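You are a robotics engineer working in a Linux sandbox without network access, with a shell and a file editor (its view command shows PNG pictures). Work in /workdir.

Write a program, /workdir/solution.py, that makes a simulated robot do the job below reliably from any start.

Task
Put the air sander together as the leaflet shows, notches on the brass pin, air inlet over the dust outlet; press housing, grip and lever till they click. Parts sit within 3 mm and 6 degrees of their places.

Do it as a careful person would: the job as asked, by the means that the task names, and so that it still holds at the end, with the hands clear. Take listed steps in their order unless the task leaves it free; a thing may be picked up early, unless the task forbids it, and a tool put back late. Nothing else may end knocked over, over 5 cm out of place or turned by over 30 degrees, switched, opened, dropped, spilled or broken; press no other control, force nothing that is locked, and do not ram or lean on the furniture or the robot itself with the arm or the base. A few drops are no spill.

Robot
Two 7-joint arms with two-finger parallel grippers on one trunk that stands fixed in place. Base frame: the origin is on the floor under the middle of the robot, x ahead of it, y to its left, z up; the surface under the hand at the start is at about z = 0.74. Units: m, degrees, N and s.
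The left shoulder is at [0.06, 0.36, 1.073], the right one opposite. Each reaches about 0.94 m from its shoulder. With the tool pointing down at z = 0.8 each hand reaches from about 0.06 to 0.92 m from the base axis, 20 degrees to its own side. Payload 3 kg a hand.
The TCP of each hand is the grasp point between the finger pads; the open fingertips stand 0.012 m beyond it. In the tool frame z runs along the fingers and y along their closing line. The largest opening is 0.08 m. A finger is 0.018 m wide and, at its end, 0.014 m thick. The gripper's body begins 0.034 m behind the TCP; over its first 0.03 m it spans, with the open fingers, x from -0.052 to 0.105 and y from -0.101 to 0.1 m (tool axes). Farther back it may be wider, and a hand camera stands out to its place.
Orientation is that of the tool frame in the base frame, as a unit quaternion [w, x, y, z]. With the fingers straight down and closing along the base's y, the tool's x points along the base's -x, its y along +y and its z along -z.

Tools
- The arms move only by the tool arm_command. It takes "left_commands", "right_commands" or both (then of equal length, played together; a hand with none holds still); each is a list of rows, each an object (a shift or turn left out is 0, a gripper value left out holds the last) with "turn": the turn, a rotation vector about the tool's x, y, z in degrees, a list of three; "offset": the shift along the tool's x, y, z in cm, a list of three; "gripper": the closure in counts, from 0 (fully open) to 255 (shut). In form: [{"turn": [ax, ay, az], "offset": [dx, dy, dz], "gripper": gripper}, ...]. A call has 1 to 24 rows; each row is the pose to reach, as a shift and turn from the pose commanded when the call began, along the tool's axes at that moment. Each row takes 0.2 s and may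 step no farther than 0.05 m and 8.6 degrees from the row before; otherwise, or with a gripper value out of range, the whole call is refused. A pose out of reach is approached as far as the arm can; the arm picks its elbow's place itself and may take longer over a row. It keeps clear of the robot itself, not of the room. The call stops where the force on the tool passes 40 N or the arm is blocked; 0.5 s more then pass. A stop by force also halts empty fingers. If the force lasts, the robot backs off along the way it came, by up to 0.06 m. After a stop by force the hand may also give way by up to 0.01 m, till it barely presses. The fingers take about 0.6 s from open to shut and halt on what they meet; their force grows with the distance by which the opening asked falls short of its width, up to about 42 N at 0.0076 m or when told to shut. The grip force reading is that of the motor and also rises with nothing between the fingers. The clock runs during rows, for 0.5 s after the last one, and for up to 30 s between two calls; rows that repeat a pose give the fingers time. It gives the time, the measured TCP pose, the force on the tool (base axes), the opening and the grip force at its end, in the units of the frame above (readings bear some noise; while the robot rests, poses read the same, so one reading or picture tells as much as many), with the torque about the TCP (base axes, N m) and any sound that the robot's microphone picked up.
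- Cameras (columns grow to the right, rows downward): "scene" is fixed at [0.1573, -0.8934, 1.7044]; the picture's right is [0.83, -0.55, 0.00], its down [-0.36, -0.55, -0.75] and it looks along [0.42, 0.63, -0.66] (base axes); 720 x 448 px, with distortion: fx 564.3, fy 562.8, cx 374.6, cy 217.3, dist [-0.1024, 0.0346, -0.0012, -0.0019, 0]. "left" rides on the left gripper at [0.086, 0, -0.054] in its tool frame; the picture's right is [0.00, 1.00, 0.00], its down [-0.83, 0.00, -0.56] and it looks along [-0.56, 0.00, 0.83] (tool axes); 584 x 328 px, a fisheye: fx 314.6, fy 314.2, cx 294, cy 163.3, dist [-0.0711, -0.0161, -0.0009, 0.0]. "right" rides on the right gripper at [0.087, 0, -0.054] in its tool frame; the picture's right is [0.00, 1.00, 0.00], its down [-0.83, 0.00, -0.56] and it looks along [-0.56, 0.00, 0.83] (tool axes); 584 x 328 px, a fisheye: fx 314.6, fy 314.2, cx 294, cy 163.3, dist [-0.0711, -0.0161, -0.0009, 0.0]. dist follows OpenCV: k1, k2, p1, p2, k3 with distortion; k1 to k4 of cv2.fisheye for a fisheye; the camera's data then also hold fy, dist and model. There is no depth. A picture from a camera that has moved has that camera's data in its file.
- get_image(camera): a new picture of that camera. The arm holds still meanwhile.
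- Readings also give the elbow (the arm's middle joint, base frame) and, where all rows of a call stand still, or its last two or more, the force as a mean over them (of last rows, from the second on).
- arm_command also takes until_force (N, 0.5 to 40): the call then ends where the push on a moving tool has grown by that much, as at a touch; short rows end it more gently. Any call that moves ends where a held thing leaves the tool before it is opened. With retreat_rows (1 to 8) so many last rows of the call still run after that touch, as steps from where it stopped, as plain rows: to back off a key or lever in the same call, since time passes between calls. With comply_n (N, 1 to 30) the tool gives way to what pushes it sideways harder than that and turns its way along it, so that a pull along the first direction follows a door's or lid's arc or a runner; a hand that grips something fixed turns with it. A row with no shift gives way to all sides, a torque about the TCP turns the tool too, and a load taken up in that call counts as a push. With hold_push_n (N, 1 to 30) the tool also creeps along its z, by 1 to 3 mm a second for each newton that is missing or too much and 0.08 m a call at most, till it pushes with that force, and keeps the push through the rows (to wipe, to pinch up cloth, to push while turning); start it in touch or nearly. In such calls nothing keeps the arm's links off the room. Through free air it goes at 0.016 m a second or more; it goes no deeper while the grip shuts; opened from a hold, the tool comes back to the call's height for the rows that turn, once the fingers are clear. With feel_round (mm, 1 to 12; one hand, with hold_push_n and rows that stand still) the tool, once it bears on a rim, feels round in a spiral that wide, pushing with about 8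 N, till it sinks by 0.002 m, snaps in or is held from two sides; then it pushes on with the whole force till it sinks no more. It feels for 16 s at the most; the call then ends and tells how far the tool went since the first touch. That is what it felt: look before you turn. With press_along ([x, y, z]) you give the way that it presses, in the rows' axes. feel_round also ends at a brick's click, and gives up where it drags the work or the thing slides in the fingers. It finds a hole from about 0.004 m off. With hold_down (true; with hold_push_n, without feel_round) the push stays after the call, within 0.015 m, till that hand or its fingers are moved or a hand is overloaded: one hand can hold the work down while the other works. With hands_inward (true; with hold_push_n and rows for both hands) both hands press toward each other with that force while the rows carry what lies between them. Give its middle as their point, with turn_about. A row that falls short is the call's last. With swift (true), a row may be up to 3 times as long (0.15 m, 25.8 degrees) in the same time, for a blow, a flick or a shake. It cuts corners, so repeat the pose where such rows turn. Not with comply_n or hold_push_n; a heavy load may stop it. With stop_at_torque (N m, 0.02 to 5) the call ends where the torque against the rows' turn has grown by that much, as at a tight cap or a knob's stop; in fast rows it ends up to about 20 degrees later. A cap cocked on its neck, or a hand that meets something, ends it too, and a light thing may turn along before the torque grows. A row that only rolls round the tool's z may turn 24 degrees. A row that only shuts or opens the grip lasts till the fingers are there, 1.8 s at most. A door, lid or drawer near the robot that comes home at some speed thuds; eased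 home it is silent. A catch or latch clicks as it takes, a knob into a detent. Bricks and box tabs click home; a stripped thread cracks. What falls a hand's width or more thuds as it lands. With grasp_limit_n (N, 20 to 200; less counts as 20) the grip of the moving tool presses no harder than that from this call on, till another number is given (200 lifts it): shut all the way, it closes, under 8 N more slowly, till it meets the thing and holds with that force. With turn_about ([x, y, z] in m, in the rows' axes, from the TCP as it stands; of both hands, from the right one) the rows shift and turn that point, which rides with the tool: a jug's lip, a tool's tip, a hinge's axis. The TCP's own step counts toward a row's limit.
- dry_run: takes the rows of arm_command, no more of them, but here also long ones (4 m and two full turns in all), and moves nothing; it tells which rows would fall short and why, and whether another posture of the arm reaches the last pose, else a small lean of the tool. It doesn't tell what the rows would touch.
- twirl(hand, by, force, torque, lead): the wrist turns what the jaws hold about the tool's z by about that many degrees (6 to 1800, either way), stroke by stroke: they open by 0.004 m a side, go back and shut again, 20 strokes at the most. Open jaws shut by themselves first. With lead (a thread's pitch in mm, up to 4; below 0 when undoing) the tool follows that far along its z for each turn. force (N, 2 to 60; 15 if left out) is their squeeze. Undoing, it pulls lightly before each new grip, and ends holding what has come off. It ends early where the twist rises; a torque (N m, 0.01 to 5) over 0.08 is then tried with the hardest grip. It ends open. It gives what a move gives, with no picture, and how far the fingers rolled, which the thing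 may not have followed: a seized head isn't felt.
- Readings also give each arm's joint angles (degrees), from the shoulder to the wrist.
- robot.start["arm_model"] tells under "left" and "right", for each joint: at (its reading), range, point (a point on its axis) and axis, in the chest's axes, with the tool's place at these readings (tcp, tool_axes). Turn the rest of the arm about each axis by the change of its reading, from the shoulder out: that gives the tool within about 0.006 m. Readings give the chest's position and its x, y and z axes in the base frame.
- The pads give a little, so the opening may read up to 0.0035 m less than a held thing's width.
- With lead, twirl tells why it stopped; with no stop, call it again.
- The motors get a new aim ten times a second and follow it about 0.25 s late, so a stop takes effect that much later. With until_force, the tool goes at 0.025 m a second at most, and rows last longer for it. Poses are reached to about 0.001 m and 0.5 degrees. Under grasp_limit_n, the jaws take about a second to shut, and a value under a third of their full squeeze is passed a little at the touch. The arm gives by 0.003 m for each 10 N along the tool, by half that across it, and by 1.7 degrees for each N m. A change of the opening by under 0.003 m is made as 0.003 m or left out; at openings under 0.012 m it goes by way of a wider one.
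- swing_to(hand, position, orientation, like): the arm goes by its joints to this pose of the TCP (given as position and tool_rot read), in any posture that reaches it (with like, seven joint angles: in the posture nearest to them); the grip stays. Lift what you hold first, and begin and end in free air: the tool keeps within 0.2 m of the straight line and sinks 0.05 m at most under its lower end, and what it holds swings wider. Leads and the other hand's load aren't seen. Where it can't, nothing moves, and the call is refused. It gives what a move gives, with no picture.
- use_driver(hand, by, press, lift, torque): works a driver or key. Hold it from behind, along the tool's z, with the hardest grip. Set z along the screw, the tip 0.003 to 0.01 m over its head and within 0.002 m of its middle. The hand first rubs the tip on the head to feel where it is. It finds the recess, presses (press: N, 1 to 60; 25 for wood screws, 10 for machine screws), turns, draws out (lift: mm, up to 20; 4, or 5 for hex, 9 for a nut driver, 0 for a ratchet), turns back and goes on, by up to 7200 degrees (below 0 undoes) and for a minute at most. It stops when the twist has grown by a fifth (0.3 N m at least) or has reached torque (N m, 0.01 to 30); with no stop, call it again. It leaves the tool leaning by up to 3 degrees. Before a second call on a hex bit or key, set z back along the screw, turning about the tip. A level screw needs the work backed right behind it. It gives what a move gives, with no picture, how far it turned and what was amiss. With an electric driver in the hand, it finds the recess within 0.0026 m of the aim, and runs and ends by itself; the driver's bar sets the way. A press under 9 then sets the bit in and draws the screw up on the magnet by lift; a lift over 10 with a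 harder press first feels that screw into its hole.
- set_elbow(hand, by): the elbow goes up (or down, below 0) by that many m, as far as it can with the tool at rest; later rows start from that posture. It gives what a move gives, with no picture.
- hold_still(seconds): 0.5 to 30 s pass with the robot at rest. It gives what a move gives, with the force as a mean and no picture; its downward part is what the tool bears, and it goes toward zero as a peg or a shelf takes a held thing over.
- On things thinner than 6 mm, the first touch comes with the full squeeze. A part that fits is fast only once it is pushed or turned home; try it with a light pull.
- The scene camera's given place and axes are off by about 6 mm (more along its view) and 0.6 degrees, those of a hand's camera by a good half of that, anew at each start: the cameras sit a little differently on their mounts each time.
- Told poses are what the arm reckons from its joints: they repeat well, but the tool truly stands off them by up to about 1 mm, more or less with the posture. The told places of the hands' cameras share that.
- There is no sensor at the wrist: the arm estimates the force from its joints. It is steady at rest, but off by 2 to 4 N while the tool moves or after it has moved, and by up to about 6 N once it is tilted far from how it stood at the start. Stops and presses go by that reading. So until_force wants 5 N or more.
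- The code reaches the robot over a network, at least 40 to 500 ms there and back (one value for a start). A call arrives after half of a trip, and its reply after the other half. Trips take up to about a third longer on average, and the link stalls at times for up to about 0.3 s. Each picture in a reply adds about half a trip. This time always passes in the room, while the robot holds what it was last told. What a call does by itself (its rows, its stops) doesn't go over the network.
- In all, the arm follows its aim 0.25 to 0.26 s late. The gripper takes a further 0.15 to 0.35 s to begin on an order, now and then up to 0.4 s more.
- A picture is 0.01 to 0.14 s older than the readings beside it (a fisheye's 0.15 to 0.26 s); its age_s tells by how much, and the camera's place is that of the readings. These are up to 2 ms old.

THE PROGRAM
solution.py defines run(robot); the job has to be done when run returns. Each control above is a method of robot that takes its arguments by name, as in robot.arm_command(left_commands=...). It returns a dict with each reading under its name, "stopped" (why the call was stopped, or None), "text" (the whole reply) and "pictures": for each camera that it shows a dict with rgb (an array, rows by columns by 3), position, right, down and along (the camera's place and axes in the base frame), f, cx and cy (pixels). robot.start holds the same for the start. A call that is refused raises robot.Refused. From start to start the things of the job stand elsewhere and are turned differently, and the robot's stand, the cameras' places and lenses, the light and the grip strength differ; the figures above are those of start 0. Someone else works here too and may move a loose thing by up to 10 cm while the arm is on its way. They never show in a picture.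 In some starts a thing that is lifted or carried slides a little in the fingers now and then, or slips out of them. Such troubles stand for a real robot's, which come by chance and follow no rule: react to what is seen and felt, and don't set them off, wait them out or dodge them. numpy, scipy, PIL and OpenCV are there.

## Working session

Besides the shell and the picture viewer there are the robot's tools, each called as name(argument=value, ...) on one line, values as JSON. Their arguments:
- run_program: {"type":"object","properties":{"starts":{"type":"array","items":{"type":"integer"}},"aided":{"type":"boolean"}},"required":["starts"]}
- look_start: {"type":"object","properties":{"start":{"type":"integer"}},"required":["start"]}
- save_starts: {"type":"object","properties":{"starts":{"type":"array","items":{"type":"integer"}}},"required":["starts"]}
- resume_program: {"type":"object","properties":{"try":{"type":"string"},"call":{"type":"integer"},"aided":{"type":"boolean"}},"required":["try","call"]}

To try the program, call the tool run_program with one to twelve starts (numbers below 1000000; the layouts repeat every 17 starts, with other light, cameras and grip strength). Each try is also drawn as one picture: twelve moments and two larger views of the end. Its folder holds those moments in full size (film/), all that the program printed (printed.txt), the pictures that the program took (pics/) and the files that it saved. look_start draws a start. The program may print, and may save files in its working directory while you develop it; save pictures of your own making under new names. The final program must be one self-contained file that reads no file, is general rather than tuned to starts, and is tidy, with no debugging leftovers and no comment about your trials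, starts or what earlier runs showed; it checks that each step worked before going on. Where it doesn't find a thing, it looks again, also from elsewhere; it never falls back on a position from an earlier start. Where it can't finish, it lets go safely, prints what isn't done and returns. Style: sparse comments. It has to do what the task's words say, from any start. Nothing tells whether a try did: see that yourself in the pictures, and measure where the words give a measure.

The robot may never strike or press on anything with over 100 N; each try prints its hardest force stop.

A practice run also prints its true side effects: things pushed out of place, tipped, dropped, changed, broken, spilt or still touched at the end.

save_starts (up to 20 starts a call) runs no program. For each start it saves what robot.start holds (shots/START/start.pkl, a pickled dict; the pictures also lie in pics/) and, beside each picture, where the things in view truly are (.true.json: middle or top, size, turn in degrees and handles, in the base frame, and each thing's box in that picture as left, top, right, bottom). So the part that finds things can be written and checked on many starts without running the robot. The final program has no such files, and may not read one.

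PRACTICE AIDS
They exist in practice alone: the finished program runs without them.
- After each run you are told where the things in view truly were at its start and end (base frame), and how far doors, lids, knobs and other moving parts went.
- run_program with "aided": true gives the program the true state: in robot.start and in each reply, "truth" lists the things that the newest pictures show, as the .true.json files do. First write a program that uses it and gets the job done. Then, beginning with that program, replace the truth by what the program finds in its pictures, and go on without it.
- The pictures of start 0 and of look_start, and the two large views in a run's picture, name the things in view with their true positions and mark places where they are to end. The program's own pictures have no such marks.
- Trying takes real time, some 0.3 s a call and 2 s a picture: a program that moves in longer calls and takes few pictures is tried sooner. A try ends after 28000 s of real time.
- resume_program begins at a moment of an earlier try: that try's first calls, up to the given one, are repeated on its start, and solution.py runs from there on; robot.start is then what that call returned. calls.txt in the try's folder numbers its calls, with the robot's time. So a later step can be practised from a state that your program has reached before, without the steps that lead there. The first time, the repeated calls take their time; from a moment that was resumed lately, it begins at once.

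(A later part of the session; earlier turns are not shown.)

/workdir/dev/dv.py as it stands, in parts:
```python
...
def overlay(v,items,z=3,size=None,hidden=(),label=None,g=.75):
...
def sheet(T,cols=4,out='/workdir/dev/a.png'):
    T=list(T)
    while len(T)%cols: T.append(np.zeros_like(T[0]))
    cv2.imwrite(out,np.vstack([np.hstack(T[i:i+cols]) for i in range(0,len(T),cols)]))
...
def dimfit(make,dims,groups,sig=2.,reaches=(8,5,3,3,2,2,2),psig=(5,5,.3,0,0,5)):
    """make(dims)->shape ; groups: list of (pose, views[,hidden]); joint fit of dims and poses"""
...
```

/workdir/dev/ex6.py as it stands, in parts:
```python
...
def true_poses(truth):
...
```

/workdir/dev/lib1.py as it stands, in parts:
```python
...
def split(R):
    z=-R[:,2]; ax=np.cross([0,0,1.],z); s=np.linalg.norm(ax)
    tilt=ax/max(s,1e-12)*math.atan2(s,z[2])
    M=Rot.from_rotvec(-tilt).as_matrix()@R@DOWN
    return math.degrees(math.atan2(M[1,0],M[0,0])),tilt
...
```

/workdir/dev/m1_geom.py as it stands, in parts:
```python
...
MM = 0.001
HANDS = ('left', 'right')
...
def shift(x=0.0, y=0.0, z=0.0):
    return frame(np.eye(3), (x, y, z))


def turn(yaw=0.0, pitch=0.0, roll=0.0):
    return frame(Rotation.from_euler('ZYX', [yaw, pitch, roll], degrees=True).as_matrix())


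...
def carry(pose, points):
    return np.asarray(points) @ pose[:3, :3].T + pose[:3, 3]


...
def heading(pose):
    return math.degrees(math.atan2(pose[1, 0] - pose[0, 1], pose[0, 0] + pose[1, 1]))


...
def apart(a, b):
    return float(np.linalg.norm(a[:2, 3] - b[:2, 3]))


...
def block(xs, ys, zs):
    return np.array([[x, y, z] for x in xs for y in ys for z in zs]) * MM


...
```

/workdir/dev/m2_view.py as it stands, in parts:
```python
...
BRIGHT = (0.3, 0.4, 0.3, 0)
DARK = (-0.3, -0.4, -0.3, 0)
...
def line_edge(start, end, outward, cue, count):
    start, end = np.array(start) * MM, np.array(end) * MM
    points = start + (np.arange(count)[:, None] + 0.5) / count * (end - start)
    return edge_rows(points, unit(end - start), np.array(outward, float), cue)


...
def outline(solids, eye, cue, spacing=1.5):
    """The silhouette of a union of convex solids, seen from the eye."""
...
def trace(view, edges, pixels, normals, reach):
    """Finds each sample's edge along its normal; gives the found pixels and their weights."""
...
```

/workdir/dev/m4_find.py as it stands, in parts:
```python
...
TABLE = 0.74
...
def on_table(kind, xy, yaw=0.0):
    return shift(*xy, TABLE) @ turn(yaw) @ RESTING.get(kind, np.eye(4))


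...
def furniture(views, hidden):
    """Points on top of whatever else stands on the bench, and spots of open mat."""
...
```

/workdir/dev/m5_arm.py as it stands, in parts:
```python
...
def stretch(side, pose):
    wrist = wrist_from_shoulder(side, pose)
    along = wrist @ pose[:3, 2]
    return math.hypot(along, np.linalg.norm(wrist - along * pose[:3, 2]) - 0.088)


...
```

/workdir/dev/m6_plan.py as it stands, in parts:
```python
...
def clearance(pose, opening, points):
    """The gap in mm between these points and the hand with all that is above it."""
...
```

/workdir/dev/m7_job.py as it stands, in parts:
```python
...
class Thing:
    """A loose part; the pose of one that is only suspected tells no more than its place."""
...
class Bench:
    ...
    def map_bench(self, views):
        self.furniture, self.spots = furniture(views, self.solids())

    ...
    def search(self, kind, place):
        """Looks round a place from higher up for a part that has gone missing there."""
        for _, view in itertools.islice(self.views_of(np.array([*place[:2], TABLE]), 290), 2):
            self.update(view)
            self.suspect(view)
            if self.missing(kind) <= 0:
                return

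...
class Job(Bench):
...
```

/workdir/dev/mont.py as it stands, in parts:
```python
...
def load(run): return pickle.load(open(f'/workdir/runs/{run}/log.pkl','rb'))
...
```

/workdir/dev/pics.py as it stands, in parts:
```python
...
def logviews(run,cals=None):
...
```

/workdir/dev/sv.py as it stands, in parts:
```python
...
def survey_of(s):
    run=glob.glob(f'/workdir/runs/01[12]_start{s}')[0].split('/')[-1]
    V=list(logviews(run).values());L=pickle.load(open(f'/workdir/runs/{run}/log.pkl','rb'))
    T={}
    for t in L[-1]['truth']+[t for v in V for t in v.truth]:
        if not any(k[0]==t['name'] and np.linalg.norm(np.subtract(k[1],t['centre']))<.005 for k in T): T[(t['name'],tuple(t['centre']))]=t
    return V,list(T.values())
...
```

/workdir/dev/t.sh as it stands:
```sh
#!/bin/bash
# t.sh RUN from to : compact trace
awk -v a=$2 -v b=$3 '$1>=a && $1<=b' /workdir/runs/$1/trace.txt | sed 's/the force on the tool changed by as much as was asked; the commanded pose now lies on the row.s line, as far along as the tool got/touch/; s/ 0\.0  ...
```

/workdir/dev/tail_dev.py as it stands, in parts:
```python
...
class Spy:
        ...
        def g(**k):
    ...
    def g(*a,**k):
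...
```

```bash
cd /workdir/dev; cat > p3.py <<'E'
from sv import *
class Fake:
    start=pickle.load(open('/workdir/shots/0/start.pkl','rb'))
for s in range(34,51):
    V,tr=survey_of(s);W=true_poses(tr);J=Job(Fake())
    J.base=W['base'][0];J.loose=[Thing(k,on_table(k,p[:2,3],heading(p))) for k,v in W.items() if k!='base' for p in v];J.map_bench(V)
    lf=[t for t in tr if t['name']=='leaflet'];line=f'{s%17} '
    if s==34: print(lf)
    P=np.zeros((0,3))
    if lf:
        L=shift(*lf[0]['centre'][:2],.74)@turn(lf[0]['yaw']+90);w=lf[0]['size'][0]/2
        P=carry(L,np.array([[-.0965+z/1.9,y,z] for z in np.arange(0,.25,.004) for y in np.arange(-w,w,.004)]))
    for t in sorted([t for t in J.loose if t.kind=='vane'],key=lambda t:-t.pose[1,3]):
        pose=t.pose if abs(heading(t.pose)-90)<90 else t.pose@turn(180)
        hand=pose@shift(z=29.5*MM);F=J.furniture[J.furniture[:,2]>.78]
        line+=f'({clearance(hand,28,F):.0f},{clearance(hand,28,P):.0f},{min(stretch(h,hand) for h in HANDS)*1e3:.0f}) '
    print(line)
E
python3 p3.py
```

```text
[{'name': 'leaflet', 'centre': [0.947, -0.052, 0.873], 'size': [0.42, 0.193, 0.265], 'yaw': -94.0, 'tilt': 0, 'foot_top_z': [0.74, 1.005]}]
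0 (-4,-10,687) (-9,-12,677) (-9,-13,668) (-9,-13,661) (-8,-13,655) 
1 (29,22,622) (27,21,607) (25,19,592) (22,17,581) (22,15,571) 
2 (2,-1,574) (2,-0,565) (2,-0,560) (2,-1,557) (2,-0,555) 
3 (4,-2,647) (7,2,635) (7,4,626) (12,6,619) (16,9,614) 
4 (25,19,618) (39,34,587) (57,49,553) (60,60,520) (60,60,489) 
5 (28,22,718) (32,26,703) (54,43,689) (60,60,677) (60,60,667) 
6 (10,60,746) (10,60,733) (10,60,722) (31,60,713) (60,60,706) 
7 (34,34,679) (52,51,675) (60,60,672) (60,60,673) (60,60,675) 
8 (36,26,590) (42,32,576) (47,38,565) (54,43,556) (59,49,549) 
9 (53,47,571) (53,47,563) (53,47,558) (60,48,555) (60,60,554) 
10 (-0,-3,621) (-2,-8,607) (-2,-8,595) (-2,-8,584) (-2,-8,576) 
11 (30,60,713) (20,60,708) (12,60,704) (4,60,703) (1,60,704) 
12 (43,28,680) (42,24,665) (42,24,650) (42,24,638) (43,24,628) 
13 (26,13,600) (36,21,582) (49,31,567) (60,58,554) (60,60,542) 
14 (-1,60,701) (-3,60,700) (-8,60,700) (-10,60,702) (-15,60,708) 
15 (0,-1,724) (1,-1,715) (1,-0,709) (13,9,705) (43,42,703) 
16 (51,42,631) (55,44,624) (56,47,620) (56,49,619) (60,52,619) 
```

```bash
cd /workdir/dev; ./t.sh 017_start3 172 345 | grep -v "base_edges.*1.00$" | head -80
```

```text
 174 settle cylinder -> ([632.18 284.24 740.00 | 142.7] 0.93)
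 174 notch view174 -> ([632.18 284.24 740.00 | 140.7] 0.27)
 174 > pick cylinder[632.18 284.24 740.00 | 142.7] left Grip([0.00 0.00 24.00 | -140.0] 0)
 178 settle cylinder -> ([632.19 284.08 740.00 | 143.9] 0.75)
 182 = lower 2.50 7 [0. 0. 1.] -> 0.25
 184 fit cylinder_edges view184 d [-0.17 -0.28 0.00 | -0.3] 0.92
 185 > insert left cylinder 0
 187 ! stopped in row 4 (left hand): the held thing left the tool; the commanded pose is now the measured one heard: thud
 187 X aim_point Dropped('the cylinder has slipped out of the fingers')
 187 X insert Dropped('the cylinder has slipped out of the fingers')
 187 X advance Dropped('the cylinder has slipped out of the fingers')
 187 > advance cylinder
 187 > examine cylinder
 191 fit fitted_edges view191 d [-0.04 0.00 -0.23 | -0.0 -1.2 0.8] 0.08
 195 fit fitted_edges view195 d [-0.03 -0.03 -0.97 | 1.0 1.2 -0.4] 0.07
 199 fit fitted_edges view199 d [-0.01 -0.02 0.52 | -0.0 -0.2 1.0] 0.06
 199 > search cylinder [0.63 0.28 0.94]
 204 > inspect cylinder[630.92 284.13 740.00 | 135.3]
 207 settle cylinder -> ([631.28 283.83 740.00 | 135.8] 0.92)
 207 notch view207 -> ([631.28 283.83 740.00 | 133.8] 0.29)
 207 > pick cylinder[631.28 283.83 740.00 | 135.8] left Grip([0.00 0.00 24.00 | -140.0] 0)
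 211 settle cylinder -> ([631.43 283.76 740.00 | 137.4] 0.80)
 214 = lower 2.50 7 [0. 0. 1.] -> -0.05
 216 fit cylinder_edges view216 d [-0.05 -0.24 0.00 | -0.4] 0.92
 217 > insert left cylinder 0
 223 fit <lambda> view223 d [-1.51 -0.00 1.91 | -0.1 -1.4 -0.0] 0.69
 223 = aim_point -> [498.81 104.65 790.00 | -48.9]
 226 = lower 1.50 13 -> 11.24
 229 fit <lambda> view229 d [0.68 -0.05 -1.42 | 0.0 -6.0 -0.0] 0.69
 229 fit base_edges view229 d [-3.49 0.52 0.00 | -0.2] 0.68
 229 fit base_edges view229 d [-0.29 -0.31 0.00 | -0.2] 0.68
 243 fit <lambda> view243 d [-0.05 0.04 -0.06 | 0.0 -0.9 -0.1] 0.79
 243 = aim_point -> [496.86 107.94 790.00 | -54.4]
 248 = lower 1.50 13 -> 34.05
 251 fit <lambda> view251 d [-2.39 0.01 -0.35 | 1.2 -2.7 -0.0] 0.15
 251 = aim_point -> [496.91 107.88 790.00 | -54.5]
 256 = lower 1.50 13 -> 29.35
 260 fit <lambda> view260 d [-2.29 0.01 -0.63 | 1.7 -2.2 -0.0] 0.12
 260 = aim_point -> [496.56 107.79 790.00 | -54.8]
 263 = lower 1.50 13 -> 32.95
 267 fit <lambda> view267 d [-3.19 -0.02 -1.60 | 0.3 -0.5 0.0] 0.17
 267 = aim_point -> [496.54 107.93 790.00 | -54.8]
 273 = lower 1.50 13 -> 32.85
 276 fit <lambda> view276 d [-3.06 -0.03 -1.50 | 0.4 -0.4 0.0] 0.13
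 276 = aim_point -> [496.53 108.25 790.00 | -54.8]
 281 = lower 1.50 13 -> 33.05
 282 X insert Trouble('the cylinder does not go on')
 282 X advance Trouble('the cylinder does not go on')
 282 > put_aside left
 287 = lower 1.00 6 -> 11.05
 289 > advance cylinder
 289 > inspect cylinder[488.00 332.00 740.00 | 90.0]
 294 settle cylinder -> ([491.27 327.79 740.00 | 78.5] 0.93)
 294 notch view294 -> ([491.27 327.79 740.00 | 78.5] 1.11)
 294 > pick cylinder[491.27 327.79 740.00 | 78.5] left Grip([0.00 0.00 24.00 | -30.0] 0)
 298 settle cylinder -> ([491.00 327.15 740.00 | 78.5] 0.93)
 302 = lower 2.50 7 [0. 0. 1.] -> 0.25
 304 fit cylinder_edges view304 d [0.39 -0.28 0.00 | -0.1 0.0 -0.0] 0.98
 305 > insert left cylinder 0
 307 ! stopped in row 3 (left hand): the held thing left the tool; the commanded pose is now the measured one
 307 X aim_point Dropped('the cylinder has slipped out of the fingers')
 307 X insert Dropped('the cylinder has slipped out of the fingers')
 307 X advance Dropped('the cylinder has slipped out of the fingers')
 307 > advance cylinder
 307 > examine cylinder
 312 fit fitted_edges view312 d [-0.01 0.00 -0.04 | -0.0 -0.7 0.1] 0.08
 316 fit fitted_edges view316 d [-0.02 0.00 -0.84 | 0.0 2.0 -0.5] 0.12
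 320 fit fitted_edges view320 d [-0.02 -0.01 0.13 | 0.0 -0.6 0.5] 0.04
 320 > search cylinder [0.49 0.33 0.92]
 325 > inspect cylinder[500.11 338.73 740.00 | 77.4]
 328 settle cylinder -> ([500.20 337.85 740.00 | 76.8] 0.84)
 328 notch view328 -> ([500.20 337.85 740.00 | 76.8] 1.15)
 328 > pick cylinder[500.20 337.85 740.00 | 76.8] left Grip([0.00 0.00 24.00 | -30.0] 0)
 332 settle cylinder -> ([500.38 337.33 740.00 | 76.6] 0.92)
 335 = lower 2.50 7 [0. 0. 1.] -> -0.15
 337 fit cylinder_edges view337 d [0.32 -0.35 0.00 | -0.2] 1.00
 338 > insert left cylinder 0
 344 fit <lambda> view344 d [0.12 0.01 -0.06 | -0.1 -0.1 0.0] 0.76
 344 = aim_point -> [496.43 108.06 790.00 | -54.8]
```

```bash
cd /workdir/dev; cat > st.py <<'E'
import sys,re,glob,numpy as np,collections
np.set_printoptions(suppress=True,precision=2,linewidth=200)
F=collections.defaultdict(list);A=collections.defaultdict(list);X=collections.defaultdict(list)
for run in sys.argv[1:]:
    kind=None;first=False;tries=0
    for l in open(run+'/trace.txt'):
        m=re.search(r'> insert \w+ (.*) -?\d+$',l)
        if m: kind=re.sub(r' \d$','',m[1]);first=True;tries=0
        if 'fit <lambda>' in l and first:
            v=[float(x) for x in re.findall(r'-?\d+\.\d+',l.split(' d ')[1])];F[kind].append((v,run.split('start')[1],l.split()[0]));first=False
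        if '= lower' in l and kind and l.index('=')<12: tries+=1
        if '> let_go' in l and kind: A[kind].append(tries);kind=None
        if 'X insert' in l: A[kind].append(-tries);kind=None
for k,v in F.items():
    a=np.array([x[0] for x in v]);print(k,len(a),'med|d|',np.median(abs(a),0),'p90',np.percentile(abs(a[:,:6]),85,axis=0),'share p10',np.percentile(a[:,6],10).round(2))
    print('    odd:',[(x[1],x[2],x[0]) for x in v if max(map(abs,x[0][:3]))>.9 or max(map(abs,x[0][3:6]))>1.2 or x[0][6]<.7][:8])
for k,v in A.items(): print(k,sorted(collections.Counter(v).items()))
E
python3 st.py ../runs/016_* ../runs/017_*
```

```text
lower end plate 16 med|d| [0.18 0.01 0.14 0.1  0.1  0.   0.84] p90 [0.28 0.02 0.2  0.18 0.2  0.  ] share p10 0.73
    odd: [('4', '110', [0.09, 0.0, -0.02, -0.0, -0.1, 0.0, 0.58]), ('12', '103', [0.19, -0.0, -0.13, -0.1, -0.2, 0.0, 0.68])]
rotor 16 med|d| [0.06 0.01 0.05 0.1  0.   0.   0.81] p90 [0.14 0.03 0.1  0.2  0.28 0.  ] share p10 0.69
    odd: [('10', '140', [-1.86, -0.02, -0.42, -0.0, -2.1, 0.0, 0.74]), ('11', '144', [-2.03, 0.03, -1.64, -0.7, -2.4, 0.0, 0.75]), ('13', '139', [-0.15, -0.01, 0.11, -0.2, -0.2, -0.0, 0.66]), ('6', '134', [-0.09, -0.02, 0.07, 0.1, -0.0, -0.0, 0.67])]
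cylinder 16 med|d| [0.08 0.03 0.04 0.1  0.1  0.   0.77] p90 [0.73 0.04 1.15 0.38 0.9  0.  ] share p10 0.62
    odd: [('4', '173', [0.0, -0.04, 0.06, -0.1, -0.1, 0.0, 0.67]), ('5', '173', [-1.18, -0.03, 1.51, -0.5, -1.1, 0.0, 0.58]), ('10', '174', [0.93, -0.04, -3.6, -0.8, -1.8, -0.0, 0.9]), ('11', '185', [0.03, -0.03, 0.08, 0.1, -0.1, -0.0, 0.64]), ('12', '178', [0.14, 0.03, 0.03, 0.4, -0.1, -0.0, 0.6]), ('13', '174', [0.1, -0.06, -0.02, -0.1, -0.1, 0.0, 0.66]), ('3', '223', [-1.51, -0.0, 1.91, -0.1, -1.4, -0.0, 0.69])]
vane 115 med|d| [0.31 0.08 0.   0.   0.   0.   1.  ] p90 [0.64 0.21 0.   0.   0.   0.  ] share p10 0.96
    odd: [('1', '343', [-1.49, 0.01, 0.0, 0.0, 0.0, 0.0, 1.0]), ('5', '237', [1.04, 0.03, -0.0, 0.0, 0.0, 0.0, 1.0]), ('10', '420', [1.08, 0.14, 0.0, 0.0, 0.0, 0.0, 1.0]), ('11', '251', [-1.25, -0.08, 0.0, 0.0, 0.0, 0.0, 1.0]), ('15', '198', [0.98, -0.02, -0.0, 0.0, 0.0, 0.0, 0.96]), ('3', '483', [-2.1, 0.26, -0.0, 0.0, 0.0, 0.0, 1.0]), ('3', '542', [-1.96, 0.18, 0.0, 0.0, 0.0, 0.0, 1.0]), ('6', '232', [1.09, -0.13, -0.0, 0.0, 0.0, 0.0, 1.0])]
upper end plate 8 med|d| [0.21 0.01 0.15 0.15 0.1  0.   0.86] p90 [0.29 0.02 0.21 0.4  0.2  0.  ] share p10 0.7
    odd: [('7', '534', [0.81, 0.05, -0.39, 0.6, -2.2, -0.0, 0.63])]
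bearing 8 med|d| [0.12 0.01 0.11 0.   0.55 0.   0.83] p90 [0.23 0.01 0.22 0.   0.8  0.  ] share p10 0.76
    odd: []
housing 8 med|d| [0.05 0.04 0.22 0.1  0.15 0.   0.95] p90 [0.22 0.07 0.81 0.2  0.39 0.1 ] share p10 0.94
    odd: [('10', '585', [0.54, 0.01, -1.18, -0.1, -0.2, 0.0, 0.95])]
palm grip 37 med|d| [0.12 0.01 0.06 0.1  0.1  0.   1.  ] p90 [0.2  0.01 0.44 0.1  0.2  0.  ] share p10 0.93
    odd: [('1', '494', [-1.1, -0.01, -1.03, 0.1, -0.3, 0.0, 1.0]), ('10', '1431', [-2.95, -0.01, -2.58, 0.0, -0.7, 0.0, 0.97]), ('7', '1457', [-2.76, -0.01, -2.58, -0.1, -0.9, 0.0, 0.91]), ('7', '1759', [-3.47, -0.02, -3.11, -0.1, -0.9, 0.0, 0.91])]
lever 6 med|d| [0.1  0.01 0.07 0.   0.4  0.   1.  ] p90 [0.26 0.02 0.12 0.   0.5  0.  ] share p10 0.99
    odd: []
lower end plate [(1, 16)]
rotor [(1, 16)]
cylinder [(-6, 1), (0, 2), (1, 15)]
vane [(-8, 46), (-6, 1), (0, 7), (1, 63), (2, 1), (3, 1), (6, 1)]
upper end plate [(1, 8)]
bearing [(0, 1), (1, 8)]
housing [(1, 8)]
palm grip [(-6, 31), (1, 6)]
lever [(1, 6)]
```

```bash
cd /workdir/dev; cat > s1.py <<'E'
from pics import *
BLUE=(-0.2,-0.8,1.0,1)
def make(d):
    def shape(eye):
        plate=outline([block((-d['L'],d['L']),(-d['W'],d['W']),(0,d['T']))],eye,BLUE,3)
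        rows=[plate]
        for k in range(-2,3):
            x=k*d['P']
            for (a,b,o) in (((x-d['l'],-d['w']),(x+d['l'],-d['w']),(0,-1,0)),((x-d['l'],d['w']),(x+d['l'],d['w']),(0,1,0)),((x-d['l'],-d['w']),(x-d['l'],d['w']),(-1,0,0)),((x+d['l'],-d['w']),(x+d['l'],d['w']),(1,0,0))):
                e=line_edge((*a,d['h']),(*b,d['h']),o,BRIGHT,8)[1:-1]
                if (eye-e[0,:3])@np.array(o)>.03: rows.append(e)
            for (a,b,o) in (((x-d['a'],-d['b']),(x+d['a'],-d['b']),(0,-1,0)),((x-d['a'],d['b']),(x+d['a'],d['b']),(0,1,0)),((x-d['a'],-d['b']),(x-d['a'],d['b']),(-1,0,0)),((x+d['a'],-d['b']),(x+d['a'],d['b']),(1,0,0))):
                rows.append(line_edge((*a,d['h']),(*b,d['h']),o,DARK,6)[1:-1])
        return np.vstack(rows)
    return shape
G=[]
for run,lo,hi in (('017_start15',330,600),('017_start6',330,450)):
    V=logviews(run);vs=[v for n,v in V.items() if lo<n<hi and any(t['name']=='vane stand' for t in v.truth) and v.hand[2,3]<.9]
    t=[t for t in vs[0].truth if t['name']=='vane stand'][0];P=shift(*t['centre'][:2],TABLE)@turn(t['yaw'])
    vs=[v for v in vs if apart(v.hand,P)<.13][:10];print(len(vs));G.append((P,vs))
sh,P=dimfit(make,dict(L=101.5,W=24,T=6,P=40,l=9.5,w=6,h=15,a=5.7,b=2),G,reaches=(5,4,3,3,2,2,2))
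sheet([overlay(v,[(sh,p)],2.2,(530,400)) for (g,p) in zip(G,P) for v in g[1][:3]],3)
E
python3 s1.py
```

```text
10
7
{'L': 101.05, 'W': 23.49, 'T': 5.96, 'P': 40.0, 'l': 9.5, 'w': 5.98, 'h': 14.72, 'a': 5.9, 'b': 2.07} med 0.26
   [831.51 -191.00 740.13 | -84.9 -0.0 0.0]
   [829.00 -130.80 739.79 | -86.9 -0.0 0.0]
```

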